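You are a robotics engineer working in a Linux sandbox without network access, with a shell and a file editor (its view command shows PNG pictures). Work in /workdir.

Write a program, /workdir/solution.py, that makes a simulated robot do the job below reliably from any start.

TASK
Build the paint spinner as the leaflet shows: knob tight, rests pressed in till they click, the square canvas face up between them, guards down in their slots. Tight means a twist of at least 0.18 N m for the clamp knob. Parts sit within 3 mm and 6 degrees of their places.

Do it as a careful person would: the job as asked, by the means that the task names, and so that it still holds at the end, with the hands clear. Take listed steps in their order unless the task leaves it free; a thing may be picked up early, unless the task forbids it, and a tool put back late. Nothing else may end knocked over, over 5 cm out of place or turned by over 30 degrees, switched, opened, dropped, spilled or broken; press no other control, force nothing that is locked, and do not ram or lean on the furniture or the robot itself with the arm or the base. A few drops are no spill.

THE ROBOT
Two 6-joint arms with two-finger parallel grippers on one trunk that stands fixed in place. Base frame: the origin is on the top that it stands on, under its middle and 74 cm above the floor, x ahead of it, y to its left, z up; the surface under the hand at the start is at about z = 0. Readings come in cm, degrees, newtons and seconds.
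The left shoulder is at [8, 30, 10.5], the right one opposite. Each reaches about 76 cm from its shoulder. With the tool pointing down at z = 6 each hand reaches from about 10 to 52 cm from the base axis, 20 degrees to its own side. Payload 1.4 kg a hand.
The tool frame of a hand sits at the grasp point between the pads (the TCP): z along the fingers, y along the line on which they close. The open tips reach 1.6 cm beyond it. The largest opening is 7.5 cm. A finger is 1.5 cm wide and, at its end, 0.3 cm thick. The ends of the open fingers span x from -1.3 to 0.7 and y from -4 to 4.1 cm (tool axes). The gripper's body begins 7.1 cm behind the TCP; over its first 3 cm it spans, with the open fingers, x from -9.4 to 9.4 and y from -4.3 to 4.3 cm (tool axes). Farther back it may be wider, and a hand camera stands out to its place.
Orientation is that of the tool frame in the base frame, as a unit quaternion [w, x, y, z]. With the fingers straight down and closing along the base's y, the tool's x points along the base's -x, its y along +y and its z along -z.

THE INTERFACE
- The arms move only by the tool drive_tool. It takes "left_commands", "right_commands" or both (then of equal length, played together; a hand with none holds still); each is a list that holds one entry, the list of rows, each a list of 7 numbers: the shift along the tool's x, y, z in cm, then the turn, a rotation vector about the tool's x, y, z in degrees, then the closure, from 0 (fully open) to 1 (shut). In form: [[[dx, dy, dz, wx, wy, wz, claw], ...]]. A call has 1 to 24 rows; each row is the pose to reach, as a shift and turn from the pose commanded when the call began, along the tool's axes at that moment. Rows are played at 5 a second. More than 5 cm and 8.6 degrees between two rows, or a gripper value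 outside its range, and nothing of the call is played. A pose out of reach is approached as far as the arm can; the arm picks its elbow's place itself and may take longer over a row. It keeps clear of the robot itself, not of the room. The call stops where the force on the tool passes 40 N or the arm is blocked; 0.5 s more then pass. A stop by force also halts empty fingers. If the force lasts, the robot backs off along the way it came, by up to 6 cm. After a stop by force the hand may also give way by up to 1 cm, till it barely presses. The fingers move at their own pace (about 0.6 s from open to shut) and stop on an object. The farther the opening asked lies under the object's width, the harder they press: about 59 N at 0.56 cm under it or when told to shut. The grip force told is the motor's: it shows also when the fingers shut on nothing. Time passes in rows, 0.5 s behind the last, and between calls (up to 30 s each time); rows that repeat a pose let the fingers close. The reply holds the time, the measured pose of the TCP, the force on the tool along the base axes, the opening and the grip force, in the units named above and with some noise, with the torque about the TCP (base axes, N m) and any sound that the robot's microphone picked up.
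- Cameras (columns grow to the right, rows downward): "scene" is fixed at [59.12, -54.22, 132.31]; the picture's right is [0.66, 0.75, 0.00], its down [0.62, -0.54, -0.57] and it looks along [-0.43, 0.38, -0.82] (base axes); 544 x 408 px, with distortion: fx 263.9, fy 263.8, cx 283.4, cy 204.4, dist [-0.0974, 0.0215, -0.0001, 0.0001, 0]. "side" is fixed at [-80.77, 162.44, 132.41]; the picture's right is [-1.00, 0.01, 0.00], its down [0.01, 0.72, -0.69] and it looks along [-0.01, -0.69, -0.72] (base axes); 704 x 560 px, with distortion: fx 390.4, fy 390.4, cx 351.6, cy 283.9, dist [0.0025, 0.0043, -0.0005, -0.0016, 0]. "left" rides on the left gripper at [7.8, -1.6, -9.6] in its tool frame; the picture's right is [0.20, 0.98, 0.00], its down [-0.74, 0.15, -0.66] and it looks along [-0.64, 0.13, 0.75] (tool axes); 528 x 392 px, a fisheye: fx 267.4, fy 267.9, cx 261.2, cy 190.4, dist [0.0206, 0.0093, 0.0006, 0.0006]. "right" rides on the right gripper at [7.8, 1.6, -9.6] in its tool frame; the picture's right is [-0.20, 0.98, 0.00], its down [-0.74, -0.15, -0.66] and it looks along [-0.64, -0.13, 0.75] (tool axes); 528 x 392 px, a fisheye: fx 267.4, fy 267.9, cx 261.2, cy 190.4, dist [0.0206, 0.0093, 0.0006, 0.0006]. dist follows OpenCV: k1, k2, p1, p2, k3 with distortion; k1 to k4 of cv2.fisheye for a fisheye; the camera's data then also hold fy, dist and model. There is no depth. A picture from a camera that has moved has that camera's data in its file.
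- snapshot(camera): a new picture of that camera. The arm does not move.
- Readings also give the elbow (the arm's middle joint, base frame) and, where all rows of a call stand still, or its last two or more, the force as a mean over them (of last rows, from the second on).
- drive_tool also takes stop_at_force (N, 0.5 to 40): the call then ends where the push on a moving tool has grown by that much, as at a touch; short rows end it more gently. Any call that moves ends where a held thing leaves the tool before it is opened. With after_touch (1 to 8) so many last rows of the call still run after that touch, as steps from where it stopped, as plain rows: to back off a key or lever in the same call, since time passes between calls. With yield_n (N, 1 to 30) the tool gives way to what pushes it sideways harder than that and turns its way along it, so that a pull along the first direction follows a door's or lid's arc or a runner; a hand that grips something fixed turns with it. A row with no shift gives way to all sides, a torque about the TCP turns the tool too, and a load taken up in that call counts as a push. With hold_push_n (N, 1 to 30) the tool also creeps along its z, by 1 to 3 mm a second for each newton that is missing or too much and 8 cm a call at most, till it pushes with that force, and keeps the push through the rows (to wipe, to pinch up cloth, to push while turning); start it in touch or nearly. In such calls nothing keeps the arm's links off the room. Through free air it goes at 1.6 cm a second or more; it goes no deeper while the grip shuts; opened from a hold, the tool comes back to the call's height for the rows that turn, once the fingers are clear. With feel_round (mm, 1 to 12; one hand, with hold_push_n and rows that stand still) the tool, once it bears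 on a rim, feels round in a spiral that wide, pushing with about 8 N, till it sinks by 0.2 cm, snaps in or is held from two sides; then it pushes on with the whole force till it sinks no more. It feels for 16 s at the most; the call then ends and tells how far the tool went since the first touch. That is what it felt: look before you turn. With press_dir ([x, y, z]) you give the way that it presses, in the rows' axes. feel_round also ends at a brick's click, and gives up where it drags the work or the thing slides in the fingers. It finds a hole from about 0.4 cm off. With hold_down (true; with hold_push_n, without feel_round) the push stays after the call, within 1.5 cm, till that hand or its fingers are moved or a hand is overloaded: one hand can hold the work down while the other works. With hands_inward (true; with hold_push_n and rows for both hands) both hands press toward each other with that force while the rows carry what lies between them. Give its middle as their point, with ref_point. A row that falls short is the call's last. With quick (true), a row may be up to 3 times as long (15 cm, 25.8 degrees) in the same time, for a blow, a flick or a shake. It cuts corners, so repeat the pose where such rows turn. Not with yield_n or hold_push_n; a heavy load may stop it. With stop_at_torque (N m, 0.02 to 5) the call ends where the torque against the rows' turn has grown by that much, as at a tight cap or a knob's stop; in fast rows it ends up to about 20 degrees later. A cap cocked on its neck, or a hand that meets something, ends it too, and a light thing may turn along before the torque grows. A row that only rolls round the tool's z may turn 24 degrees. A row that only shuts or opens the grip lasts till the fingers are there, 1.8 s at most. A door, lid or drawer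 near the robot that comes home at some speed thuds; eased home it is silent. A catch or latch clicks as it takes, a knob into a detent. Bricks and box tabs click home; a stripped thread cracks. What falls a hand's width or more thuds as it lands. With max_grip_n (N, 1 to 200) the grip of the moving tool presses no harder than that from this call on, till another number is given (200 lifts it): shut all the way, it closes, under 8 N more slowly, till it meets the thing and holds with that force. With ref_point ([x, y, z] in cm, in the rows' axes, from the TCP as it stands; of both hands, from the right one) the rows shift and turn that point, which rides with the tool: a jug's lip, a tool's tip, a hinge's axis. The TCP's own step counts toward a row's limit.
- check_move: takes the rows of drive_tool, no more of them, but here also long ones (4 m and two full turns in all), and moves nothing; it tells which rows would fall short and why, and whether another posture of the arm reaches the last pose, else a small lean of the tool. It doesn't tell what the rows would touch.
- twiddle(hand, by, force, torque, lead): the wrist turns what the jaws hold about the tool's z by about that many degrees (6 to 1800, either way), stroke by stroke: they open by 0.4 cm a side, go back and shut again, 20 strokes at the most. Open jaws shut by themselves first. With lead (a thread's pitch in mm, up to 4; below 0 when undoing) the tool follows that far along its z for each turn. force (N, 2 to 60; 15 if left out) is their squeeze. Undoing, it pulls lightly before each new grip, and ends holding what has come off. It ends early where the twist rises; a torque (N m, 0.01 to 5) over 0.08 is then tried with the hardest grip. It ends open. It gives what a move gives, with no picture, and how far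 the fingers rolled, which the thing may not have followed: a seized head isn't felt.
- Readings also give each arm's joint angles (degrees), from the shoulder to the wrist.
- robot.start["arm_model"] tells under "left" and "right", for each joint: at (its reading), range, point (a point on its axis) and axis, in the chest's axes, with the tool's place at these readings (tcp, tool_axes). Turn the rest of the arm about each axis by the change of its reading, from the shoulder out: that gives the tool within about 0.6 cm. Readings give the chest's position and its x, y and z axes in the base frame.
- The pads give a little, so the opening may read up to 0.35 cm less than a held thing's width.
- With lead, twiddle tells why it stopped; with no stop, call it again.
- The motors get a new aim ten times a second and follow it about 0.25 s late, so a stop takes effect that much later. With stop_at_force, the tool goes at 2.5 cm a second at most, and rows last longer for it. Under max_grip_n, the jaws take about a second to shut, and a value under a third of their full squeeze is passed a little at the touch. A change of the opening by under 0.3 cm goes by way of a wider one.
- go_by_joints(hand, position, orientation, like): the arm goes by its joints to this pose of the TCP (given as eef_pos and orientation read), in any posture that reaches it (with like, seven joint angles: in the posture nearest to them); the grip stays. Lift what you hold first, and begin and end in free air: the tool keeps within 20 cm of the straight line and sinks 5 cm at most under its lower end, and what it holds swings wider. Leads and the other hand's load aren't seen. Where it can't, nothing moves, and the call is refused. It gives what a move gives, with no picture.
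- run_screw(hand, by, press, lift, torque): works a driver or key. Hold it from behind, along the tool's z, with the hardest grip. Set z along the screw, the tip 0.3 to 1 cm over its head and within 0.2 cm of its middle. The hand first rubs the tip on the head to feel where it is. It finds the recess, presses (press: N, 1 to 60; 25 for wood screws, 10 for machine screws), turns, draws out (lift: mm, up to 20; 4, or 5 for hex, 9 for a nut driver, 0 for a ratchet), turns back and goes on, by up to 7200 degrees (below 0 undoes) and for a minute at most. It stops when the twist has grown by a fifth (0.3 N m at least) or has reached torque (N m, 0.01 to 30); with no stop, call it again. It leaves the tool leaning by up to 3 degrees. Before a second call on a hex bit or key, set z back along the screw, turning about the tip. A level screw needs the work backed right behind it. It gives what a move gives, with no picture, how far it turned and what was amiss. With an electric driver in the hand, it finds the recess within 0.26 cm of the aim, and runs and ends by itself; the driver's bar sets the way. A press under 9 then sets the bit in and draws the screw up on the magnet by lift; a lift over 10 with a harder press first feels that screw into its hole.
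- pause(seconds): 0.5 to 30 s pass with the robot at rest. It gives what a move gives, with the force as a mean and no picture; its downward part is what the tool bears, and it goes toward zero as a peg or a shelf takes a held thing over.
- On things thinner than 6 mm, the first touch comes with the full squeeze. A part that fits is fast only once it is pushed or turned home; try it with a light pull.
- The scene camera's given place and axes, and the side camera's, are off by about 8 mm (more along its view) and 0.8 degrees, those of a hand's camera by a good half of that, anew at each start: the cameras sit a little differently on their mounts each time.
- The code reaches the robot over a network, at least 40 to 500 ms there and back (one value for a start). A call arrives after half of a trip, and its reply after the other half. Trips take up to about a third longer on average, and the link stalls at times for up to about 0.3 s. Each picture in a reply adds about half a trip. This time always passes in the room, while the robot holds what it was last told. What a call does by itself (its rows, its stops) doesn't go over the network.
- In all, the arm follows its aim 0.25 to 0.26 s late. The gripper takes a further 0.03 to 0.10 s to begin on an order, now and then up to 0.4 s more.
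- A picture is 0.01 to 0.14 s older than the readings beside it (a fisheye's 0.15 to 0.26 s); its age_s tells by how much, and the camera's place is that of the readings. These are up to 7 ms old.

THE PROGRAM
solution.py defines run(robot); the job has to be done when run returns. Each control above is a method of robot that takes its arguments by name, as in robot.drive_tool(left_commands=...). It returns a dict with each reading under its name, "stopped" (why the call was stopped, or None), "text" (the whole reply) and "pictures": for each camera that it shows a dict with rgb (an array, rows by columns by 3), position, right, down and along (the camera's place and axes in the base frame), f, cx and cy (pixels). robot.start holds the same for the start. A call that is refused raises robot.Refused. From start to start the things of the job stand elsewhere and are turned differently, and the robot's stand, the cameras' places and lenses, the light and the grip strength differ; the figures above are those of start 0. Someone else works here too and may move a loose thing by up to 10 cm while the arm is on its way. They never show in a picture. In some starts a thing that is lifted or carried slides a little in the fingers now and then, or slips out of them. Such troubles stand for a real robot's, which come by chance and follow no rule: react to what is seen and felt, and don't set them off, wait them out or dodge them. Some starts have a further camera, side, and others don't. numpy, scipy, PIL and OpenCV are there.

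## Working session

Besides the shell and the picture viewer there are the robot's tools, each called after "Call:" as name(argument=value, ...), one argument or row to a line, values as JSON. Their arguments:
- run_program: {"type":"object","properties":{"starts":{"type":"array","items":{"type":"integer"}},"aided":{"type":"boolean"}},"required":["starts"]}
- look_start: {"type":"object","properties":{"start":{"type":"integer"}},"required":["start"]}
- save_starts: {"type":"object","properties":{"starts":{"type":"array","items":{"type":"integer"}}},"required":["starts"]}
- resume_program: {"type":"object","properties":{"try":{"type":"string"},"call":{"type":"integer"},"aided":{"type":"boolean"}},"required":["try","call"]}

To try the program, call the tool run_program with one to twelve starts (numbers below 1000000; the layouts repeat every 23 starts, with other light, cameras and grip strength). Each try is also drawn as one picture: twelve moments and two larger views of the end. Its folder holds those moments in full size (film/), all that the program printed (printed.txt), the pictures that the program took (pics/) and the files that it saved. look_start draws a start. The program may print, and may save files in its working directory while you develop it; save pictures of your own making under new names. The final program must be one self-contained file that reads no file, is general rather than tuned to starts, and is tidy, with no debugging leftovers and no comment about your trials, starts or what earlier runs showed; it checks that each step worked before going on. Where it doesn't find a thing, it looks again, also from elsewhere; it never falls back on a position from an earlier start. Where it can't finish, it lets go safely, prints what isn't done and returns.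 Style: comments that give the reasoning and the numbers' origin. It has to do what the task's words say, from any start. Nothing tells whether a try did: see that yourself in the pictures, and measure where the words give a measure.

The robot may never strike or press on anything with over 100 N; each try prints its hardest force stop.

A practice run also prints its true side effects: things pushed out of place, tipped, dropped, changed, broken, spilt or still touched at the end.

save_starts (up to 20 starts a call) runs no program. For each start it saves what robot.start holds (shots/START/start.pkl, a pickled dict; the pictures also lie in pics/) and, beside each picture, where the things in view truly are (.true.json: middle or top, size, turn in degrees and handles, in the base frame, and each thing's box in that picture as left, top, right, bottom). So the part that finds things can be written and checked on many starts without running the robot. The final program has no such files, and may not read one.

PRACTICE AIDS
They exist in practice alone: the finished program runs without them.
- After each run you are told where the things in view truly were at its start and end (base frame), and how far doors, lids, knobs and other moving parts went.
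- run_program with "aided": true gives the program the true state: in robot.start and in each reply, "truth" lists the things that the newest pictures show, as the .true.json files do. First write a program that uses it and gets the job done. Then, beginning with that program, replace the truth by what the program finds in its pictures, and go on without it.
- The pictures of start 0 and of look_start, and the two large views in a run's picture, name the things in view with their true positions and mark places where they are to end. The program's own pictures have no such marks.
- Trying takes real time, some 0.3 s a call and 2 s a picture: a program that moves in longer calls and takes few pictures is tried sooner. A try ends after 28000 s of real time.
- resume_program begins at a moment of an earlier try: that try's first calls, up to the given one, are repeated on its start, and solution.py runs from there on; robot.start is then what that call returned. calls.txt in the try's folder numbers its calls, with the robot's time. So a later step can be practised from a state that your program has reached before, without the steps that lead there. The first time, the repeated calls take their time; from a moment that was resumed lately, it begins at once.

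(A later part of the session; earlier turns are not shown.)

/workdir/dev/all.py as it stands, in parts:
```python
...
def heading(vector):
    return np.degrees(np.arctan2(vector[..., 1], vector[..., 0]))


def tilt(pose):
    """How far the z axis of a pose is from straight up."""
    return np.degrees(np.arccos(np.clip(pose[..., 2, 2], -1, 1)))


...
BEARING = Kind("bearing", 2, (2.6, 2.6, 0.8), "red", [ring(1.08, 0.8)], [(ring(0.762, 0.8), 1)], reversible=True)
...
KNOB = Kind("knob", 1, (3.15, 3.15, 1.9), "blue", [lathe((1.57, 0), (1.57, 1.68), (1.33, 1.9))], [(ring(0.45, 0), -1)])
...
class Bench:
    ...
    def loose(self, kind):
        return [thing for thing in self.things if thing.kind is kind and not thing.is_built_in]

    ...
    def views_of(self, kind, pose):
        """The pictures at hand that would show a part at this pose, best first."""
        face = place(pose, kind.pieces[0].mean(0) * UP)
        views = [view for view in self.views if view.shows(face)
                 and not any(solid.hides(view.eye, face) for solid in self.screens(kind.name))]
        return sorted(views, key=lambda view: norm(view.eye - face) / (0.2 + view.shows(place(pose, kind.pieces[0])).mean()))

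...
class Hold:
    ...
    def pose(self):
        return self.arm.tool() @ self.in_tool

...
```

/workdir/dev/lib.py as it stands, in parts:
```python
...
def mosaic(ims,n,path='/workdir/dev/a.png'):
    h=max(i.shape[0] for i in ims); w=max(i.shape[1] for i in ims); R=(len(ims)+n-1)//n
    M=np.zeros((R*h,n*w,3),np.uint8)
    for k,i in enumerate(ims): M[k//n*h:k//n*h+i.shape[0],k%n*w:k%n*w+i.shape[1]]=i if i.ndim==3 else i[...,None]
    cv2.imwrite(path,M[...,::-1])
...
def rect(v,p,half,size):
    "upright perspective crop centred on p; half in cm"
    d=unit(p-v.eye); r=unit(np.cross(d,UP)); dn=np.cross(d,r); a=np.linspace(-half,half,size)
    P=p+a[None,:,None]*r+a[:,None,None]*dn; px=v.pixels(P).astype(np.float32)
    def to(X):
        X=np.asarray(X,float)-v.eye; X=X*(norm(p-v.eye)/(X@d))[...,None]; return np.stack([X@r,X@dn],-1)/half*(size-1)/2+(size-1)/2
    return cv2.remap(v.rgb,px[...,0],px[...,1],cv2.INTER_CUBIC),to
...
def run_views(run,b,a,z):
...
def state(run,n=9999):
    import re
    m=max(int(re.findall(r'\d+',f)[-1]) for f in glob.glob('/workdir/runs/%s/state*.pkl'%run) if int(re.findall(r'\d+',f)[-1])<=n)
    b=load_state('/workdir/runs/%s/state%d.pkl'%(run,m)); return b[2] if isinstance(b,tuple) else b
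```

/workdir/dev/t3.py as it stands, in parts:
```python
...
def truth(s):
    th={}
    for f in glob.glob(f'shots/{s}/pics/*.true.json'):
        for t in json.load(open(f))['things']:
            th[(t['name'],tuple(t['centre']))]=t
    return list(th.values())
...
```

```bash
cd /workdir && sed -n 160,229p dev/src/10_geom.py; sed -n 1,100p dev/src/20_arm.py; sed -n 8,38p dev/src/40_parts.py
```

```text
# and the left arm's mirrored joints counted in the sense of the right arm's.

SIDE = {"left": 1, "right": -1}
LINKS = np.array([[6, 0, 10.5], [2, 0, 0], [0, 0, 26.404], [24.5, 0, 6], [0, 0, -7.4], [0, 0, 0]])
SHOULDER_Y = 30.0
TCP = np.array([4.4, 0, 16.63])
Q_MIN = np.array([-148, -88, 2, -88, -88, -118.0])
Q_MAX = np.array([148, 118, 175, 88, 88, 118.0])


def chain(hand, q, link_errors=0.0):
    """The frames of the six joints and, last, that of the tool."""
    links = LINKS + link_errors
    turns = (turn(2, q[..., 0]), turn(1, q[..., 1]), turn(1, q[..., 2] - 90), turn(1, q[..., 3] - 90),
             turn(0, -q[..., 4]), turn(1, 180) @ turn(2, q[..., 5]))
    frames = [shift([0, SHOULDER_Y * SIDE[hand], 0])]
    for link, joint in zip(links, turns):
        frames.append(frames[-1] @ shift(link) @ joint)
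    return frames[1:] + [frames[-1] @ shift(TCP)]


def joints_of(hand, pose):
    """The elbow-up joint angles that read as this tool pose; NaN out of reach."""
    wrist = place(pose, -TCP) - LINKS[0] - [0, SHOULDER_Y * SIDE[hand], 0]
    swing = heading(wrist)
    local = turn(2, -swing) @ pose
    sideways = np.degrees(np.arcsin(np.clip(-local[..., 1, 2], -1, 1)))
    pitch = np.arctan2(-local[..., 0, 2], -local[..., 2, 2])
    rolled = turn(1, 180) @ turn(0, sideways) @ turn(1, -np.degrees(pitch)) @ local
    out = norm(wrist[..., :2]) - LINKS[1, 0] - LINKS[4, 2] * np.sin(pitch)
    high = wrist[..., 2] - LINKS[4, 2] * np.cos(pitch)
    upper, fore = norm(LINKS[2]), norm(LINKS[3])
    c = (out ** 2 + high ** 2 - upper ** 2 - fore ** 2) / (2 * upper * fore)
    bend = np.arccos(np.where(np.abs(c) <= 1, c, np.nan))
    shoulder = np.degrees(np.arctan2(out, high) - np.arctan2(fore * np.sin(bend), upper + fore * c))
    elbow = np.degrees(bend + np.arctan2(LINKS[3, 2], LINKS[3, 0]))
    return np.stack([swing, shoulder, elbow, np.degrees(pitch) + 180 - shoulder - elbow, sideways,
                     heading(rolled[..., :3, 0])], -1)


def sag(q):
    """How far gravity bends each joint beyond its reading: the moments of the links' weights (N m)
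    times the joints' give (degrees to the N m), as fitted to hand-camera pictures."""
    upper, fore, wrist = np.radians(np.cumsum(q[..., 1:4], -1) - [0, 13.8, 0]).T
    moments = np.cumsum([1.6 * np.sin(wrist), 5.1 * np.sin(fore), 8.6 * np.sin(upper)], 0)[::-1].T
    return moments * [0.046, 0.04, 0.19] @ np.eye(3, 6, 1)


def room_in_joints(q):
    """Degrees left to the nearest joint stop; negative out of reach."""
    return np.nan_to_num(np.minimum(q - Q_MIN, Q_MAX - q).min(-1), nan=-99)


@functools.lru_cache(maxsize=None)
def hand_balls(hand, opening):
    """The hand as balls (x, y, z, radius) in the tool frame: the two wedge-shaped fingers (FINGER_EDGES,
    and a heel behind those) at one or several openings, the gripper's body, the camera and the wrist."""
    balls = []
    for z in (1.42, 0.7, -0.2, -1.2, -2.4, -3.6, -4.9, -6):
        r = np.interp(z, [-7, -4.9, -1.2, 1.4], [1.3, 1.2, 0.4, 0.18])
        back = np.interp(z, [-6, -4.9, 1.4], [-9.8, -6.5, -0.75])
        for x in np.linspace(back + r, 0.58 - r, int((0.58 - back) / (0.7 + r)) + 1):
            balls += [(x, s * (width / 2 + r), z, r) for s, width in grid([-1, 1], np.unique(opening))]
    balls += [(x, y, -8.6, 1.6) for x, y in grid([-8, -5.6, -3.2, -0.8], [-2.8, 0, 2.8])]
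    y = -1.6 * SIDE[hand]
    balls += [(7.9, y, -9.7, 2.3), (4.6, y / 2, -12.3, 1.5), (1.5, 0, -14, 1.5)]
    balls += [(-4.4, 0, -12, 3.4), (-4.4, 0, -16.6, 4.4)]
    return np.array(balls)


# ------------------------------------------------------------------ an arm

# What is wrong with an arm's readings, as one vector: six joint offsets, a shift of each
# link (the first moves the whole arm) and the shift and turn of the camera on its mount.
# The spreads follow the task's figures: 2 to 6 degrees at the hand, 4 mm at the camera.
OFFSETS, LINK_ERRORS, MOUNT_ERROR = slice(0, 6), slice(6, 24), slice(24, 30)
ERROR_SPREAD = np.r_[0.4, 0.4, 0.6, 3, 2.5, 3, 0.9, 0.9, 0.25, [0.12] * 15, 0.45, 0.3, 0.45, [0.3] * 3]
# How far each joint trails its command by friction, in the direction that it last went.
FRICTION = np.array([0.1, 0.18, 0.15, 0.42, 0.45, 0.45])
# How far each joint gives way, in degrees to the N m, from its readings while the hand pushes.
GIVE = np.array([0.25, 0.26, 0.25, 2.1, 2.1, 2.1])
FULL_OPEN = 7.5
NO_LOAD = np.zeros((0, 4))
# The scene camera's mast stands on a round foot between the shoulders and leans back.
MAST = [Solid(shift(5 * UP), [5.5, 5.5, 5], True),
        Solid.spanning([-3.5, -3.5, 0], [3.5, 3.5, 90], shift(5 * UP) @ turn(1, -18))]


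def camera_mount(hand):
    """The hand camera in the tool frame, as the task gives it (right, down, along)."""
    s = SIDE[hand]
    pose = shift([7.82, -1.62 * s, -9.6])
    axes = [[0.2029 * s, -0.7388, -0.6427], [0.9792, 0.153 * s, 0.1332 * s], [0, -0.6564, 0.7544]]
    pose[:3, :3] = Rotation.from_matrix(axes).as_matrix()
    return pose


class Arm:
    """Moves one arm by true poses: its readings are corrected by `errors`."""

    def __init__(self, robot, hand, solids):
        self.robot, self.hand, self.solids = robot, hand, solids
        self.other, self.parked, self.coarse, self.caution = None, None, [None], 0.0
        self.errors = np.zeros(len(ERROR_SPREAD))
        self.colour_cast = np.zeros(2)
        self.foot = LINKS[0] * [1, 0, 0] + [0, SHOULDER_Y * SIDE[hand], 0]
        self.load = NO_LOAD
        self.is_busy = self.is_adrift = self.heard_click = False
        self.opening = FULL_OPEN
        self.take_readings(robot.start)
        self.read_mount = inverse(chain(hand, self.q)[-1]) @ pose_of_picture(robot.start["pictures"][hand])
        self.command = self.aim = self.q
        self.last_way = np.zeros(6)
        self.droop = np.zeros(6)

    # Readings and model

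    def take_readings(self, reply):
        self.reply = reply
        a, s = reply[self.hand + "_joint angles"], -SIDE[self.hand]
        rough = np.array([s * a[0], a[1], a[3], a[4], s * (a[5] - 90), s * a[6]])
        # The angles come rounded to 0.1 degree; the finer position makes up for that.
        tip = np.array(reply[self.hand + "_eef_pos"])
        self.q = solve(lambda q: np.r_[(q - rough) / 0.03, (chain(self.hand, q)[-1][:3, 3] - tip) / 0.01],
                       rough, 1)[0]
        self.width = reply[self.hand + "_grip_width"]
        self.force = np.array(reply.get(self.hand + "_mean force", reply[self.hand + "_wrist_force"]))
        self.torque = np.array(reply[self.hand + "_wrist_torque"])
        self.heard_click |= "snap" in reply["text"] or "click" in reply["text"]

    def frames(self, q, errors=None):
        e = self.errors if errors is None else errors
        return chain(self.hand, q + e[OFFSETS] + sag(q), e[LINK_ERRORS].reshape(6, 3))

    def tool(self, q=None):
        return self.frames(self.q if q is None else q)[-1]

    def mount(self, errors=None):
        return camera_mount(self.hand) @ twist((self.errors if errors is None else errors)[MOUNT_ERROR])

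    def joints_for(self, pose):
        """The readings at which the tool truly has this pose."""
        back = shift(-self.errors[LINK_ERRORS][:3])
        wanted = joints_of(self.hand, back @ pose)
        q = wanted - self.errors[OFFSETS] - sag(wanted)
        return q + wanted - joints_of(self.hand, back @ self.tool(q))

    def jacobian(self, q, point=(0, 0, 0)):
        """How a point of the tool moves, in cm for a degree of each joint."""
        here = place(self.tool(q), np.array(point))
        return (place(self.tool(q + 0.01 * np.eye(6)), np.array(point)) - here).T / 0.01

    # Keeping clear

    def balls(self, q, opening=None, load=None, as_read=False):
        """Centres and radii of balls that cover upper arm and forearm (12), the fifth joint's motor,
        which stands out 10 cm in front of the wrist (2), then hand and load."""
        f = chain(self.hand, q) if as_read else self.frames(q)
        held = np.vstack([hand_balls(self.hand, max(self.width, self.opening) if opening is None else opening),
                          self.load if load is None else load])
        upper = np.outer(np.linspace(0.2, 1, 5), LINKS[2])
        fore = np.c_[np.linspace(0, 24.5, 7), np.zeros(7), np.full(7, 6.0)]
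        motor = np.array([[4, 0, -3.5], [7.3, 0, -7.4]])
        centres = np.concatenate([place(f[1], upper), place(f[2], fore), place(f[3], motor), place(f[6], held[:, :3])], -2)
        return centres, np.r_[4, 3.6, 3.6, 4.2, 5.5, 5.2, 4.6, 3.6, 3.4, 3.4, 3.8, 4.6, 4, 4.4, held[:, 3]]

    def trunk(self, q):
        """Foot, shoulder, its motor and upper arm as boxes, fitted to where the robot keeps clear of itself."""
        f = chain(self.hand, q)
        return [Solid(shift(self.foot), [1.65, 9.1, 4.3]), Solid(f[0] @ shift([-1.5, 0, -2.5]), [3.9, 2.2, 6.5]),
# How much a colour is like a part's, from r = ln(red / green), b = ln(blue / green) and the
# brightness. The limits lie between the part under glare and the wood of bench and board.
WOOD = np.array([0.14, -0.25])
TINTS = {
    "wood": lambda r, b, light: ramp(np.hypot(r - WOOD[0], 0.8 * (b - WOOD[1] + 0.03)), 0.14, 0.09),
    "red": lambda r, b, light: ramp(np.minimum(r + 2 * b, r - 2.5 * b), 0.02, 0.18),
    "orange": lambda r, b, light: ramp(np.minimum(r + 0.5 * b - 0.15, -b - 0.12), 0, 0.12),
    "yellow": lambda r, b, light: ramp(np.minimum(-b - r - 0.22, 4 * r), 0, 0.22),
    "blue": lambda r, b, light: ramp(np.minimum(b, 0.25 - r), 0.15, 0.28),
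    "teal": lambda r, b, light: ramp(-r - 2 * np.abs(b + 0.05), 0.08, 0.25),
    "pale": lambda r, b, light: ramp(np.abs(b - r + 0.04), 0.22, 0.1) * ramp(light, 50, 90),
    "brown": lambda r, b, light: ramp(r, 0.19, 0.27) * ramp(np.abs(r + b + 0.1), 0.35, 0.25),
    "white": lambda r, b, light: ramp(b - r, -0.22, -0.08) * ramp(light, 110, 170),
    "black": lambda r, b, light: ramp(b - r, -0.28, -0.14) * ramp(b - r, 0.2, 0.08) * ramp(light, 160, 120),
    "dark": lambda r, b, light: ramp(light + 150 * (r - b).clip(0), 200, 80),
    "any": lambda r, b, light: np.ones_like(light)}


def ring(radius, z, x=0.0):
    angles = np.linspace(0, 2 * np.pi, 28, endpoint=False)
    return np.c_[np.cos(angles), np.sin(angles), 0 * angles] * radius / np.cos(np.pi / 28) + [x, 0, z]


def lathe(*profile):
    return np.vstack([ring(radius, z) for radius, z in profile])


class Kind:
    """A kind of part. Its origin is the middle of its body's underside; `size` is that body's and
    `pins` are (radius, from, to) of what stands out along z. It is recognised by the outline of
    convex `pieces` of one tint, with `holes` as (rim, the way that it faces in z). It stands at
```

```bash
cd /workdir && cat dev/lib.py dev/harness.py dev/x/full.py dev/build.py dev/ed.py; cat dev/n.sh
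```

```text
import glob,pickle,sys,time
exec(compile(''.join(open(f).read() for f in sorted(glob.glob('/workdir/dev/src/*.py'))),'/workdir/dev/all.py','exec'))
open('/workdir/dev/all.py','w').write(''.join(open(f).read() for f in sorted(glob.glob('/workdir/dev/src/*.py'))))
np.set_printoptions(precision=2,suppress=True,linewidth=170)
def note(*a): print(*a)
class _R: pass
def load_views(path):
    D=pickle.load(open(path+'/views.pkl','rb')); st=pickle.load(open('/workdir/shots/3/start.pkl','rb')); r=_R(); r.start=st
    arms={h:Arm(r,h,{}) for h in SIDE}; V=[]
    for d in D['views']:
        a=arms[d['hand']]; a.errors=d['errors']; a.width=d['width']
        v=View(dict(st['pictures'][d['hand']],rgb=cv2.imdecode(d['rgb'],1)),a,d['q']); v.tag=d['tag']; V.append(v)
    for a in arms.values(): a.colour_cast=measure_colour_cast([v for v in V if v.arm is a][:8],D['base'])
    D['V']=V; del D['views']; return D
def mosaic(ims,n,path='/workdir/dev/a.png'):
    h=max(i.shape[0] for i in ims); w=max(i.shape[1] for i in ims); R=(len(ims)+n-1)//n
    M=np.zeros((R*h,n*w,3),np.uint8)
    for k,i in enumerate(ims): M[k//n*h:k//n*h+i.shape[0],k%n*w:k%n*w+i.shape[1]]=i if i.ndim==3 else i[...,None]
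    cv2.imwrite(path,M[...,::-1])
def crop(v,p,half,size,img=None):
    c=v.pixels(np.array(p,float)) if len(p)==3 else np.array(p,float); s=size/(2*half)
    M=np.array([[s,0,size/2-s*c[0]],[0,s,size/2-s*c[1]]]); return cv2.warpAffine(v.rgb if img is None else img,M,(size,size),flags=cv2.INTER_CUBIC),M
def rect(v,p,half,size):
    "upright perspective crop centred on p; half in cm"
    d=unit(p-v.eye); r=unit(np.cross(d,UP)); dn=np.cross(d,r); a=np.linspace(-half,half,size)
    P=p+a[None,:,None]*r+a[:,None,None]*dn; px=v.pixels(P).astype(np.float32)
    def to(X):
        X=np.asarray(X,float)-v.eye; X=X*(norm(p-v.eye)/(X@d))[...,None]; return np.stack([X@r,X@dn],-1)/half*(size-1)/2+(size-1)/2
    return cv2.remap(v.rgb,px[...,0],px[...,1],cv2.INTER_CUBIC),to
SURVEYS=['runs/007_start0','runs/007_start3']+sorted(glob.glob('runs/008_*'))
TN={'bearing':'ball bearing','spacer':'brass spacer','hub':'spinner hub','black arm':'black spinner arm','orange arm':'orange spinner arm','knob':'clamp knob','rest':'canvas rest','canvas':'square canvas','guard':'splash guard'}
def true_pose(D,k,t): return D['W']@upright(t['centre'],t['yaw'])@shift(-k.middle-UP*{'hub':1.3,'rest':.15}.get(k.name,0))
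def draw(k,P,v,half=None,size=200,reach=2.5):
    im,to=rect(v,place(P,k.pieces[0].mean(0)*[0,0,1]),half or k.size.max()*.55+1.2,size); tr=trace(k,P,v,reach)
    if tr:
        for p,m in zip(to(place(P,tr[0])),tr[3]): cv2.circle(im,tuple((p*8).round().astype(int)),5,(int(255*(1-m)),int(255*m),255*int(m<.5)),-1,cv2.LINE_AA,3)
    return im
def wire(im,to,S,col=(0,255,0)):
    if S.is_round: E=[(a,b) for z in (-1,1) for R in [ring(S.half[0],z*S.half[2])] for a,b in zip(R,np.roll(R,1,0))]
    else:
        C=grid([-1,1],[-1,1],[-1,1]); E=[(a*S.half,b*S.half) for a in C for b in C if (b-a).sum()==2 and np.abs(b-a).sum()==2]
    for a,b in E:
        p=to(place(S.pose,np.linspace(a,b,8))); cv2.polylines(im,[np.clip(p*8,-1e5,1e5).round().astype(np.int32)],False,col,1,cv2.LINE_AA,3)
def bench_of(D):
    r=_R(); r.start=pickle.load(open('/workdir/shots/3/start.pkl','rb')); b=Bench(r); b.base=D['base']
    for a in b.arms:
        o=[v.arm for v in D['V'] if v.arm.hand==a.hand][0]; a.errors=o.errors; a.colour_cast=o.colour_cast
    b.add_base(); return b
def against_truth(b,W,truth):
    out=[]
    for t in b.things:
        k=t.kind; d=[(place(t.pose,k.middle+UP*{'hub':1.3,'rest':.15}.get(k.name,0))-place(W,np.array(u['centre'])),u['tilt']) for u in truth.get(TN.get(k.name,'spinner parts board'),[])]
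        d=min(d,key=lambda x:norm(x[0])) if d else (np.ones(3)*9,0)
        if k is not BOARD and (5>norm(d[0])>.65 or norm(d[0])>7 or abs(d[0][2])>.3 or abs(d[1]-tilt(t.pose))>4 or not t.is_sure): out.append('%s %.2f %s tilt %d/%d'%(k.name,t.score,d[0].round(1),tilt(t.pose),d[1]))
    return '; '.join(out+['NO '+k.name for k in KINDS if sum(t.kind is k for t in b.things)<k.count])
def why(b,arm,tools,opening,ignore=()):
    import collections
    q=arm.joints_for(tools.reshape(-1,4,4)); ok=room_in_joints(q)>2; C=collections.Counter(joints=int((~ok).sum())); best=(-99,)
    for i in np.flatnonzero(ok):
        c,r=arm.balls(q[i],opening,NO_LOAD); tot=float(arm.clearance(q[i],opening,NO_LOAD,('clutter','other arm',*ignore)))
        g={n:(s.distance(c)-r) for n,s in b.solids.items() if not n.startswith(('clutter',*ignore))}; n=min(g,key=lambda n:g[n].min())
        key='ok' if tot>.05 else 'wrist' if tot==-99 else 'own' if tot<g[n].min()-1e-6 else n[:8]+':%.1f'%r[g[n].argmin()]
        C[key]+=1
        if tot>best[0]: best=(round(tot,2),key,n,int(i),q[i].round())
    return C.most_common(7),best
def closeups(kinds=None,pat='*'):
    r=_R(); r.start=pickle.load(open('/workdir/shots/3/start.pkl','rb'))
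    for f in sorted(glob.glob('/workdir/dev/data/%s.pkl'%pat)):
        for c in pickle.load(open(f,'rb')):
            if kinds and c['kind'] not in kinds: continue
            c['run']=f[18:-4]; c['k']=k=[k for k in KINDS if k.name==c['kind']][0]; c['V']=[]
            for d in c['views']:
                a=Arm(r,d['hand'],{}); a.errors,a.colour_cast,a.width,a.q=d['errors'],d['cast'],d['width'],d['q']
                v=View(dict(d['pic'],rgb=cv2.imdecode(d['pic']['rgb'],1)),a,d['q']); v.pose,v.doubt=d['pose'],d['doubt']; c['V'].append(v)
            c['true']=true_pose(c,k,c['t']) if c['t'] else None
            yield c
def fits(pat,who=None,kind=None):
    r=_R(); r.start=pickle.load(open('/workdir/shots/3/start.pkl','rb'))
    def arm(hand,q,width,errors):
        a=Arm(r,hand,{}); a.q,a.width,a.errors=q,width,errors; return a
    for f in sorted(glob.glob('/workdir/dev/fits/%s.pkl'%pat)):
        for c in pickle.load(open(f,'rb')):
            if who and c['who'] not in who or kind and c['kind'] not in kind: continue
            V=[]
            for d in c['views']:
                a=arm(d['hand'],d['q'],d['width'],d['errors']); a.colour_cast=d['cast']
                v=View(dict(rgb=cv2.imdecode(d['png'],1),f=d['focal'][0],fy=d['focal'][1],cx=d['centre'][0],cy=d['centre'][1],dist=d['lens'][3::-1]),a,d['q']); v.pose,v.doubt=d['pose'],d['doubt']; V.append(v)
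            c['views']=V; c['screens']=[Solid(*s) if len(s)==3 else arm(*s) for s in c['screens']]; c['kind']=k=globals()[c['kind']]; c['true']=None
            if c['tbase']:
                W=c['base']@inverse(upright([*c['tbase']['centre'][:2],0],c['tbase']['yaw']+90)); c['centre']=k.middle+UP*{'hub':1.3,'rest':.15}.get(k.name,0)
                T=[(place(W,np.array(t['centre'])),t['tilt']) for t in c['truth'] if t['name']==TN[k.name]]
                if T: c['true'],c['tilt']=min(T,key=lambda t:norm(t[0]-place(c['pose'],c['centre'])))
            yield c
def load_state(path,n=3):
    class U(pickle.Unpickler):
        def persistent_load(s,k): return None if k=='REC' else globals()[k]
    _,truth,b,more=U(open(path,'rb')).load(); b.truth=truth; return b
def rel(*a): return ''
tell=sense=rel
def run_views(run,b,a,z):
    "views of a run's log (calls a..z) rebuilt with the arms of state b; no replay"
    L=pickle.load(open('/workdir/runs/%s/log.pkl'%run,'rb')); V={}; w={}
    for i,(n,k,r) in enumerate(L[:z+1]):
        for h in SIDE: w[h]=r.get(h+'_grip_width',w.get(h))
        if n=='snapshot' and i>=a:
            arm=b.left if k['camera']=='left' else b.right; p=r['pictures'][arm.hand]; p=dict(p,rgb=cv2.imdecode(p['rgb'],1)); keep=arm.width; arm.width=w[arm.hand]
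            V[i]=v=arm.view_of(p,joints_of(arm.hand,pose_of_picture(p)@inverse(arm.read_mount))); v.n=i; v.truth=r.get('truth'); arm.width=keep
    return V
def state(run,n=9999):
    import re
    m=max(int(re.findall(r'\d+',f)[-1]) for f in glob.glob('/workdir/runs/%s/state*.pkl'%run) if int(re.findall(r'\d+',f)[-1])<=n)
    b=load_state('/workdir/runs/%s/state%d.pkl'%(run,m)); return b[2] if isinstance(b,tuple) else b

# ======================= development harness (not in the final program)
import pickle as _pk, time as _tm, traceback as _tb
np.set_printoptions(precision=2, suppress=True, linewidth=170)
class Rec:
    def __init__(s, robot):
        s._r = robot; s.start = robot.start; s.Refused = robot.Refused; s.log = []; s.truth = {}; s.time = 0; s.n = s.n0 = 0; s.last_truth = []; s.real = {}; s.limit = 1e9
        s._note('start', {}, robot.start)
    def _note(s, n, k, r):
        s.time = r.get('time', s.time)
        if r.get('truth'):
            s.last_truth = r['truth']
            for t in r['truth']:
                L = s.truth.setdefault(t['name'], [])
                L[:] = [u for u in L if norm(np.subtract(u['centre'], t['centre'])) > 1.5] + [t]
        c = dict(r); c['pictures'] = {h: dict(p, rgb=cv2.imencode('.png', p['rgb'])[1]) for h, p in r.get('pictures', {}).items()}
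        s.log.append((n, k, c))
    def __getattr__(s, n):
        def f(**k):
            t = _tm.time(); s.n += 1
            if s.time > s.limit: s.n -= 1; raise TimeoutError('dev time limit')
            try: r = getattr(s._r, n)(**k)
            except s._r.Refused as e:
                s.log.append((n, k, {'refused': str(e)})); raise
            s.real[n] = s.real.get(n, 0) + _tm.time() - t
            s._note(n, k, r)
            if r.get('stopped'): note('stopped:', r['stopped'][:150])
            for l in r.get('text', '').split('\n'):
                if n != 'snapshot' and not l.startswith(('time', 'left_', 'right_', 'chest', 'head', 'stopped', 'left joints', 'right joints', 'hardest', 'stops so')): note('text:', l[:300])
            return r
        return f
REC = None
def note(*a): print('[%d %.0fs]' % (REC.n, REC.time) if REC else '', *[round(float(x), 2) if isinstance(x, (float, np.floating)) else x for x in a], file=_NOTES, flush=True)
import sys as _sys
_NOTES = _sys.stdout
class _P(_pk.Pickler):
    def persistent_id(s, o):
        if isinstance(o, Rec): return 'REC'
        if isinstance(o, Kind): return [k for k, v in globals().items() if v is o][0]
        if isinstance(o, type) and globals().get(o.__name__) is o: return o.__name__
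class _U(_pk.Unpickler):
    def persistent_load(s, n): return globals()[n]
def checkpoint(label, b, *more):
    note('CHECKPOINT', label)
    if hasattr(type(REC._r), 'is_replay'): return
    keep = b.views, b.sightings; b.views, b.sightings = [], {a: [] for a in b.arms}
    _P(open('state%d.pkl' % REC.n, 'wb')).dump((REC.n, REC.truth, b, more)); b.views, b.sightings = keep
def restore(path):
    REC.n, REC.truth, b, more = _U(open('/workdir/runs/%s/state%d.pkl' % path, 'rb')).load(); REC.n0 = REC.n
    return (b, *more)
TN={'bearing':'ball bearing','spacer':'brass spacer','hub':'spinner hub','black arm':'black spinner arm','orange arm':'orange spinner arm','knob':'clamp knob','rest':'canvas rest','canvas':'square canvas','guard':'splash guard'}
def tell(*kinds):
    if 'spinner base' not in REC.truth: return ''
    tb=REC.truth['spinner base'][-1]; B=inverse(upright([*tb['centre'][:2],0],tb['yaw']+90)); out=''
    for kind in kinds:
      for t in REC.last_truth:
        p=place(B,np.array(t['centre']))
        if t['name']==TN[kind.name] and norm(p[:2])<15: out+=' | %s %.1f,%.1f z%s y%d t%d'%(kind.name[:3],*p[:2],t['foot_top_z'][0],wrap(t['yaw']-tb['yaw']-90),t['tilt'])
    return out
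def rel(b,P): return '(%.2f %.2f %.2f t%.1f y%.1f)'%(*untwist(inverse(b.base)@P)[:3],tilt(P),heading((inverse(b.base)@P)[:3,0]))
def sense(arm): return 'F%d,%d,%d M%.2f w%.2f'%(*arm.force.round(0),arm.reply[arm.hand+'_wrist_torque'][2],arm.width)
_run = run
def run(robot):
    global REC, _NOTES
    live = not hasattr(type(robot), 'is_replay')
    if live: _NOTES = open('notes.txt', 'w')
    REC = Rec(robot); t = _tm.time(); c = _tm.process_time()
    try: _run(REC)
    except Exception:
        if not live: raise
        print(_tb.format_exc().splitlines()[-1][-100:]); note(_tb.format_exc())
    note('real', round(_tm.time() - t), 'cpu', round(_tm.process_time() - c), {k: round(v) for k, v in REC.real.items()})
    if live: _pk.dump(REC.log, open('log.pkl', 'wb'))
_LAY=[[38.9, -19.0, -84.0], [34.5, -14.0, -90.0], [35.8, -28.0, -88.0], [37.9, -5.6, -90.0], [39.9, -9.5, -92.0], [38.4, 0.1, -90.0], [39.5, -3.9, -92.0], [39.6, -20.1, -87.0], [40.1, -9.7, -92.0], [39.0, 1.2, -93.0], [39.5, 1.0, -90.0], [38.5, -27.7, -91.0], [39.7, 0.1, -93.0], [39.5, -19.0, -90.0], [38.7, -27.9, -91.0], [39.5, -9.0, -90.0], [39.5, -29.0, -90.0], [39.5, -9.0, -90.0], [39.5, -14.0, -90.0], [37.4, -12.7, -90.0], [39.0, -8.8, -89.0], [39.7, -19.1, -89.0], [38.0, -8.7, -90.0]]
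def layout():
    t=[t for t in REC.start["truth"] if t["name"]=="spinner base"][0]; return int(norm(np.array(_LAY)-(t["centre"][:2]+[t["yaw"]])).argmin())
def run(robot):
    b = Builder(robot); b.survey(); checkpoint('survey', b)
    for name, plan, fin in b.steps():
        REC.limit = min(REC.time + (450 if name == 'knob' else 380), 2200)
        b.install(plan, fin); checkpoint('done ' + name, b)
    for arm in sorted(b.arms, key=lambda arm: -arm.tool()[2, 3]): arm.park()
import glob,sys
src=''.join(open(f).read() for f in sorted(glob.glob('/workdir/dev/src/*.py')))
for f in sys.argv[1:]: src+='\n'+open(f).read()
src+=open('/workdir/dev/harness.py').read()
compile(src,'solution.py','exec'); open('/workdir/solution.py','w').write(src)
import glob
def edit(n,*pairs):
    p=glob.glob('/workdir/dev/src/%s*.py'%n)[0] if isinstance(n,int) else n; s=open(p).read()
    for a,b in zip(pairs[::2],pairs[1::2]):
        if isinstance(a,tuple):
            assert s.count(a[0])==1,(s.count(a[0]),a[0]); i=s.index(a[0]); j=s.index(a[1],i+1) if a[1] else len(s); s=s[:i]+b+s[j:]
        else:
            assert s.count(a)==1,(s.count(a),a); s=s.replace(a,b)
    open(p,'w').write(s)
# n.sh run            -> overview ; n.sh run from to [grep -v pattern] -> details
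f=/workdir/runs/$1/notes.txt
if [ -z "$2" ]; then grep -E "TROUBLE|CHECKPOINT|BASE MOVED|real " $f | sed -E 's/CHECKPOINT (done )?//; s/TROUBLE //; s/[A-Za-z]*\(.(.*).\)/!\1/; s/^\[([0-9]+) [0-9]+s\]/\1/; s/ \{.*//' | cut -c1-60 | tr '\n' ';'; echo
else awk -v a=$2 -v b=$3 '{n=substr($1,2)+0; if (n>=a && n<=b) print}' $f | grep -vE "${4:-anchor}" | sed -E 's/ +/ /g; s/^\[([0-9]+) [0-9]+s\]/\1/; s/stopped in row [0-9]+ //; s/; the commanded.*//' | cut -c1-190; fi
```

```bash
cd /workdir && for s in 69 71 75 78 80 82 88 91; do echo "== $s"; sh dev/n.sh 024_start$s; done; cat > dev/t20.py <<'EOF'
from lib import *
b=state('024_start78')
for t in b.things: print(t.name,t.middle,round(tilt(t.pose)),round(heading(t.pose[:3,0])),t.is_built_in,t.pose[:3,2])
print(b.base[:3,3],heading(b.base[:3,0]))
print(b.truth['clamp knob'])
EOF
cd dev && python3 t20.py
```

```text
== 69
93 survey;104 !stopped in row 4 (right hand): the held thing left the ;128 !the fingers shut to 0.0 cm on the bearing;139 !no hand can take the bearing;139 !no hand can take the bearing;139 !no hand can take the bearing;139 real 727 cpu 156;
== 71
94 survey;107 !the fingers shut to 0.0 cm on the bearing;115 !no hand can take the bearing;115 !no hand can take the bearing;115 !no hand can take the bearing;115 real 686 cpu 159;
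== 75
94 survey;120 !stopped in row 10 (right hand): the held thing left the;163 lower bearing;200 spacer;236 upper bearing;266 hub;316 black arm;318 !the orange arm is no longer where it was;450 !no orange arm is to be seen;479 real 1268 cpu 173;
== 78
93 survey;127 lower bearing;167 spacer;183 !stopped in row 10 (right hand): the held thing left the;228 upper bearing;268 hub;328 black arm;362 orange arm;370 !no hand can take the knob;370 !no hand can take the knob;370 !no hand can take the knob;370 real 1355 cpu 301;
== 80
94 survey;98 !stopped in row 8 (right hand): the force on the tool pas;112 !stopped in row 9 (right hand): the force on the tool pa;128 !the fingers shut to 0.0 cm on the bearing;179 lower bearing;214 spacer;252 upper bearing;284 hub;413 black arm;415 !the orange arm is no longer where it was;478 orange arm;779 real 2248 cpu 216;
== 82
92 survey;123 lower bearing;258 spacer;351 !no bearing is to be seen;410 real 1216 cpu 235;
== 88
91 survey;131 lower bearing;161 spacer;200 upper bearing;238 hub;275 black arm;311 orange arm;411 knob;437 !stopped in row 13 (right hand): the held thing left the;490 rest 1;533 rest 2;581 rest 3;678 !the rest does not click;738 real 2165 cpu 133;
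== 91
91 survey;124 lower bearing;153 spacer;186 upper bearing;193 !stopped in row 10 (right hand): the held thing left the;328 !no hub is to be seen;329 real 996 cpu 141;
guard 101 [47.83 30.82  7.53] 2 158 False [0.01 0.03 1.  ]
guard 100 [49.13 34.71  7.51] 1 158 False [ 0.01 -0.02  1.  ]
guard 103 [44.81 23.48  7.45] 1 158 False [ 0.01 -0.01  1.  ]
guard 102 [46.36 27.22  7.43] 1 158 False [ 0.01 -0.02  1.  ]
bearing 124 [39.5   1.59  2.9 ] 0 43 True [0. 0. 1.]
spacer 129 [39.5   1.59  4.  ] 0 43 True [0. 0. 1.]
canvas 139 [ 47.61 -22.09   4.18] 0 0 False [0. 0. 1.]
board 140 [ 30.13 -22.15   0.59] 0 0 False [-0.  0.  1.]
rest 148 [ 23.91 -28.33   2.  ] 0 0 False [-0.  0.  1.]
rest 151 [ 23.98 -22.56   2.  ] 0 0 False [-0. -0.  1.]
rest 149 [ 29.67 -28.36   2.  ] 0 0 False [-0.  0.  1.]
rest 150 [ 29.83 -22.48   2.  ] 0 1 False [-0. -0.  1.]
knob 152 [ 40.75 -29.37   1.58] 26 45 False [0.3  0.33 0.89]
bearing 153 [39.5   1.59  5.1 ] 0 43 True [0. 0. 1.]
hub 144 [39.5   1.59  4.65] 0 43 True [0. 0. 1.]
orange arm 112 [39.47  1.49  7.05] 0 -79 True [0. 0. 1.]
black arm 113 [39.53  1.45  7.05] 0 11 True [0. 0. 1.]
[39.5   1.59  0.  ] -2.243670651155103
[{'name': 'clamp knob', 'centre': [40.3, -30.0, 1.6], 'size': [3.2, 3.2, 1.9], 'yaw': -84.0, 'tilt': 90, 'foot_top_z': [-0.3, 3.5]}]
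```

```bash
cd /workdir && sh dev/n.sh 024_start78 360 372; cat > dev/t20.py <<'EOF'
from lib import *
b=state('024_start78')
V=run_views('024_start78',b,362,372)
k=b.loose(KNOB)[0]
print(list(V))
ims=[rect(v,k.middle,6,330)[0] for v in V.values()]
mosaic(ims,3)
EOF
cd dev && python3 t20.py
```

```text
362 cross 0.77 (-0.02 -0.11 6.46 t0.1 y-76.4) | ora 0.0,-0.1 z6.5 y104 t0
362 lower 0.67 (0.04 -0.15 6.43 t0.5 y13.6) | bla 0.0,-0.1 z6.5 y-166 t0
362 confirm orange arm 112 0.77 (-0.02 -0.11 6.46 t0.1 y-76.4) | ora 0.0,-0.1 z6.5 y104 t0
362 CHECKPOINT done orange arm
370 inspect knob 152 0.66 [ 40.87 -29.53 1.46] 86.23
370 TROUBLE Trouble('no hand can take the knob')
370 TROUBLE Trouble('no hand can take the knob')
370 TROUBLE Trouble('no hand can take the knob')
370 Traceback (most recent call last):
370 real 1355 cpu 301 {'drive_tool': 686, 'snapshot': 178}
[362, 365, 368, 370]
```

View /workdir/dev/a.png

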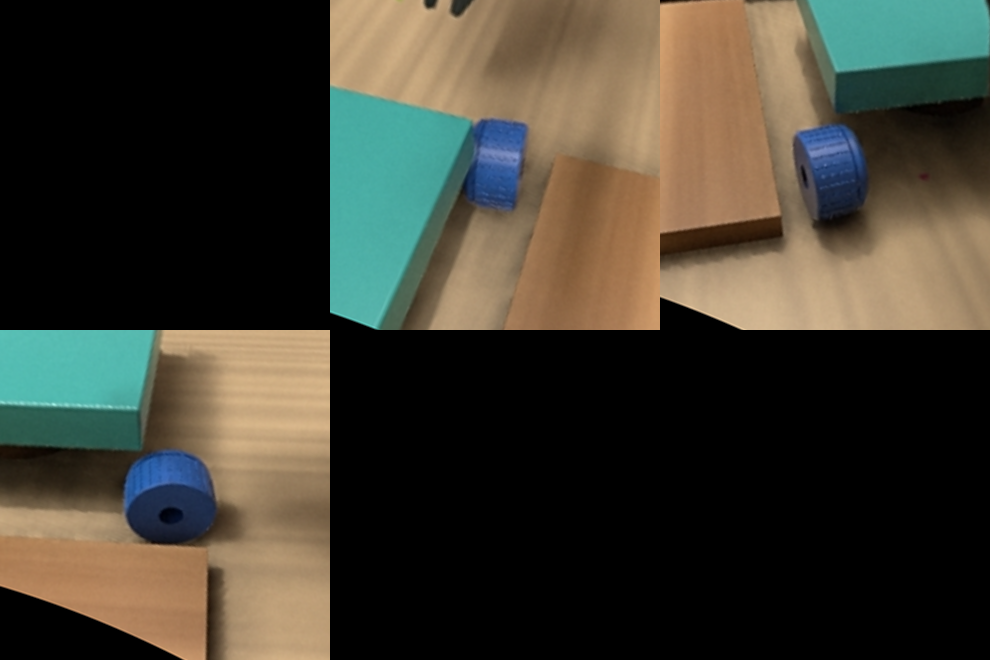

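```bash
cd /workdir && cat dev/t11.py; cat dev/t7.py | head -40; cat > dev/t20.py <<'EOF'
from lib import *
ims=[]
for s in (69,71,80,82):
    run='024_start%d'%s
    b=state(run,100); V=run_views(run,b,0,94); b.views=list(V.values())
    for t in b.loose(BEARING):
        print(s,t.middle,round(tilt(t.pose)),round(t.score,2))
        v=b.views_of(BEARING,t.pose)[0]; ims.append(rect(v,t.middle,9,250)[0])
    print([ (t['centre'],t['tilt']) for t in b.truth['ball bearing']])
mosaic(ims,4)
EOF
cd dev && python3 t20.py
```

```text
# whole job on a kinematic stand-in from true layouts: tests planning only. usage: t11.py part(0/1) [list]
import sys,json; sys.path.insert(0,'dev')
import lib
from lib import *
class Fake:
    Refused=ZeroDivisionError
    def __init__(s,n):
        s.start=pickle.load(open(f'shots/{n}/start.pkl','rb')); s.r={k:v for k,v in s.start.items() if k!='pictures'}; s.r['text']='click'
        s.T={h:chain(h,Arm(s,h,{}).q)[-1] for h in SIDE}; s.minw={h:0 for h in SIDE}; s.strokes=0; s.calls=0
    def drive_tool(s,**k):
        s.r['stopped']=None; s.calls+=1
        for h in SIDE:
            if h+'_commands' in k:
                r=np.array(k[h+'_commands'][0][-1]); s.T[h]=s.T[h]@twist(r[:6]); q=joints_of(h,s.T[h]); g=-SIDE[h]
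                s.r.update({h+'_joint angles':[g*q[0],q[1],0,q[2],q[3],90+g*q[4],g*q[5]],h+'_eef_pos':s.T[h][:3,3],h+'_grip_width':max(s.minw[h],7.5*(1-r[6]))}); s.r['time']+=len(k[h+'_commands'][0])/5+.8
                s.r[h+'_wrist_torque']=[0,0,.5*(s.strokes>3)]
        if 'stop_at_torque' in k:
            s.strokes+=1
            if s.strokes>3: s.r['stopped']='torque'
        return dict(s.r)
class B(Builder):
    first={SPACER:shift([18,-8,0]),BEARING:shift([18,-8,0])}
    def sight_loose(s,h,r): s.robot.minw[h.arm.hand]=grip_width(h.kind)-.1; s.robot.r['time']+=.5
    def look_at_base(s,*a): s.robot.r['time']+=1.5; return []
    def aim(s,*a): s.robot.r['time']+=1.5
    def sight_cross(s,*a): pass
    def fit_built(s,t,p,*a): return p,1
    def look_again(s,*a): pass
    def find(s,k):
        if not s.loose(k): t=Thing(k,s.first[k],1); s.put(t,t.pose)
        t=min(s.loose(k),key=lambda t:tilt(t.pose)); s.first=dict(s.first); s.first[k]=t.pose; return t
    def grip_cross(s,arm,*a): s.robot.minw[arm.hand]=2.7; super().grip_cross(arm,*a)
    def free_helper(s):
        super().free_helper(); s.robot.minw={h:0 for h in SIDE}
    def feel(s,h): return True
def scene(s):
    r=Fake(s); b=B(r); T={}
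    for f in glob.glob(f'shots/{s}/**/*.true.json',recursive=True):
        J=json.load(open(f))
        for t in (J if isinstance(J,list) else [v for v in J.values() if isinstance(v,list)][0]):
            if t not in T.setdefault(t['name'],[]) and all(u['centre']!=t['centre'] for u in T[t['name']]): T[t['name']].append(t)
    t=T['spinner base'][0]; b.base=upright([*t['centre'][:2],0],t['yaw']+90); b.add_base(); b.set_wall(min(b.wall_y,b.base[1,3]-49))
    b.raise_hands()
    del b.solids['unseen']; b.solids['leaflets']=Solid.spanning([0,b.wall_y+20,-1],[25,b.wall_y+66,32],shift([b.base[0,3]+15,0,0])@turn(1,25))
    b.solids["clutter"] = Solid.spanning([-200, -200, -50], [200, 200, 2.2])
    for k in KINDS:
        for t in T.get(TN.get(k.name,'spinner parts board'),[]):
            th=Thing(k,true_pose({'W':np.eye(4)},k,t),1); th.tilt=t['tilt']; b.put(th,th.pose)
    b.add_supports(); b.narrow_view={}
    for arm in b.arms:
        b.narrow_view[arm] = View(r.start["pictures"][arm.hand], arm, arm.q); b.narrow_view[arm].clear = b.narrow_view[arm].clear_of_hand(0.5)
    return b
OUT=[]
def nt(*a):
    if a[0]=='==': OUT.append('%s%.0f'%(a[2][0],a[3]))
    elif a[0]=='TROUBLE': OUT.append('!'+a[1][9:-2])
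    elif a[0]=='guards' and min(a[1])>3: OUT.append(''.join('FLNR....'[i] for i in a[2])+str(a[3]))
    elif a[0]=='steady': OUT.append("(%d,%d)"%(a[1],a[3]))
lib.note=nt; lib.rel=lib.tell=lib.sense=lambda *a:''
if __name__=='__main__':
  S=eval(sys.argv[2]) if len(sys.argv)>2 else range(23)
  for s in list(S)[int(sys.argv[1])::2]:
    b=scene(s); OUT.clear(); T0=time.time()
    steps=b.steps(); import os
    if os.environ.get('G'):
        steps=steps[12:]
        for t in list(b.things):
            if t.kind not in (GUARD,BOARD): b.put(t,None)
        c=Thing(CANVAS,None,1); c.is_built_in=True; b.put(c,b.base@upright(CANVAS_Z*UP,20))
    for name,plan,fin in steps[:int(os.environ.get('N',99))]:
        OUT.append(name.split()[-1 if 'bear' in name else 0][:3].upper()); t0=time.time()
        try: b.install(plan,fin)
        except Exception as e:
            import traceback; OUT.append('FAILED '+(repr(e) if isinstance(e,Trouble) else traceback.format_exc()[-700:])); break
        if time.time()-t0>15: OUT.append('[%ds]'%(time.time()-t0))
    print(s,*OUT,'| cpu',round(time.time()-T0),'sim',round(b.robot.r['time']),flush=True)
import sys,json; sys.path.insert(0,'dev')
from lib import *
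from lib import _R
def scene(s):
    r=_R(); r.start=pickle.load(open(f'shots/{s}/start.pkl','rb')); b=Hands(r); T={}
    for f in glob.glob(f'shots/{s}/**/*.true.json',recursive=True):
        J=json.load(open(f))
        for t in (J if isinstance(J,list) else [v for v in J.values() if isinstance(v,list)][0]):
            if t not in T.setdefault(t['name'],[]) and all(u['centre']!=t['centre'] for u in T[t['name']]): T[t['name']].append(t)
    t=T['spinner base'][0]; b.base=upright([*t['centre'][:2],0],t['yaw']+90); b.add_base(); b.set_wall(b.base[1,3]-49)
    del b.solids['unseen']; b.solids['leaflets']=Solid.spanning([0,b.wall_y+20,-1],[25,b.wall_y+66,32],shift([b.base[0,3]+15,0,0])@turn(1,25))
    for k in KINDS:
        for t in T.get(TN.get(k.name,'spinner parts board'),[]):
            th=Thing(k,true_pose({'W':np.eye(4)},k,t),1); th.tilt=t['tilt']; b.put(th,th.pose)
    g=b.loose(GUARD); b.solids['stand']=Solid(upright([*np.mean([x.middle for x in g],0)[:2],2],heading(g[0].pose[:3,0])),[6.3,7.7,2])
    b.solids['pedestal']=Solid(shift([*b.loose(CANVAS)[0].middle[:2],1.6]),[3.1,3.1,1.6],True)
    return b
def desc(h):
    if not h: return 'NONE'
    z=h.taking[:3,2]; return '%s%d/%.1f'%(h.arm.hand[0],np.degrees(np.arcsin(-z[2])) if h.kind is CANVAS else np.degrees(np.arctan2(z[0],-z[2])),h.cost)
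if __name__=='__main__':
  for s in range(int(sys.argv[1]),23,2):
    b=scene(s); out=[]; t0=time.time()
    for k,z,rise in ((BEARING,2.5,3.5),(SPACER,3.3,2.7),(HUB,2.5,3.5),(BLACK_ARM,6.1,3.1),(ORANGE_ARM,6.1,3.1),(KNOB,7.3,1.9),(REST,7.3,1.4)):
        out.append(k.name[:3].upper())
        for i,th in enumerate(sorted(b.loose(k),key=lambda t:t.middle[1])):
            G=b.base@shift(z*UP); S=symmetries(k)
            if k is BLACK_ARM: G=G@turn(2,45)
            if k is ORANGE_ARM: G=G@turn(2,-45)
            if k is REST: G=G@turn(2,90*i)@shift([7.08,0,0])
            if k is GUARD: G=G@turn(2,[-90,0,180,90][i])@shift([11.8,0,0])@turn(2,90)
            h=None
            for m in (2.3,1.7,1.1) if th.tilt<5 else ():
                b.right.own_margin=b.left.own_margin=m; h=b.plan_hold(th,G@S,rise)
                if h: break
            out.append((desc(h)+('' if m==2.3 else '!%.1f'%m)) if th.tilt<5 else 'T')
            if k is CANVAS: out.append('any:'+desc(b.plan_hold(th,G@symmetries(HUB),rise)))
            b.put(th,G if k is GUARD else None)
    print(s,b.base[:2,3].round(),*out,round(time.time()-t0),flush=True)
69 [ 13.96 -25.91   0.39] 0 0.89
69 [ 51.33 -40.01   0.4 ] 0 0.78
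[([13.5, -26.5, 0.4], 0), ([50.5, -41.4, 0.4], 0)]
71 [ 12.07 -33.9    0.4 ] 0 0.76
71 [  8.24 -42.16   0.4 ] 0 0.74
[([9.4, -42.3, 0.4], 0), ([13.2, -34.1, 0.4], 0)]
80 [ 18.46 -22.05   0.39] 0 0.84
80 [ 11.52 -41.92   0.4 ] 0 0.68
[([18.5, -21.8, 0.4], 0), ([11.5, -42.0, 0.4], 0)]
82 [ 18.36 -18.42   1.6 ] 0 0.82
82 [ 16.13 -32.24   1.13] 46 0.51
[([18.7, -18.8, 1.6], 0), ([16.5, -32.5, 1.2], 44)]
```

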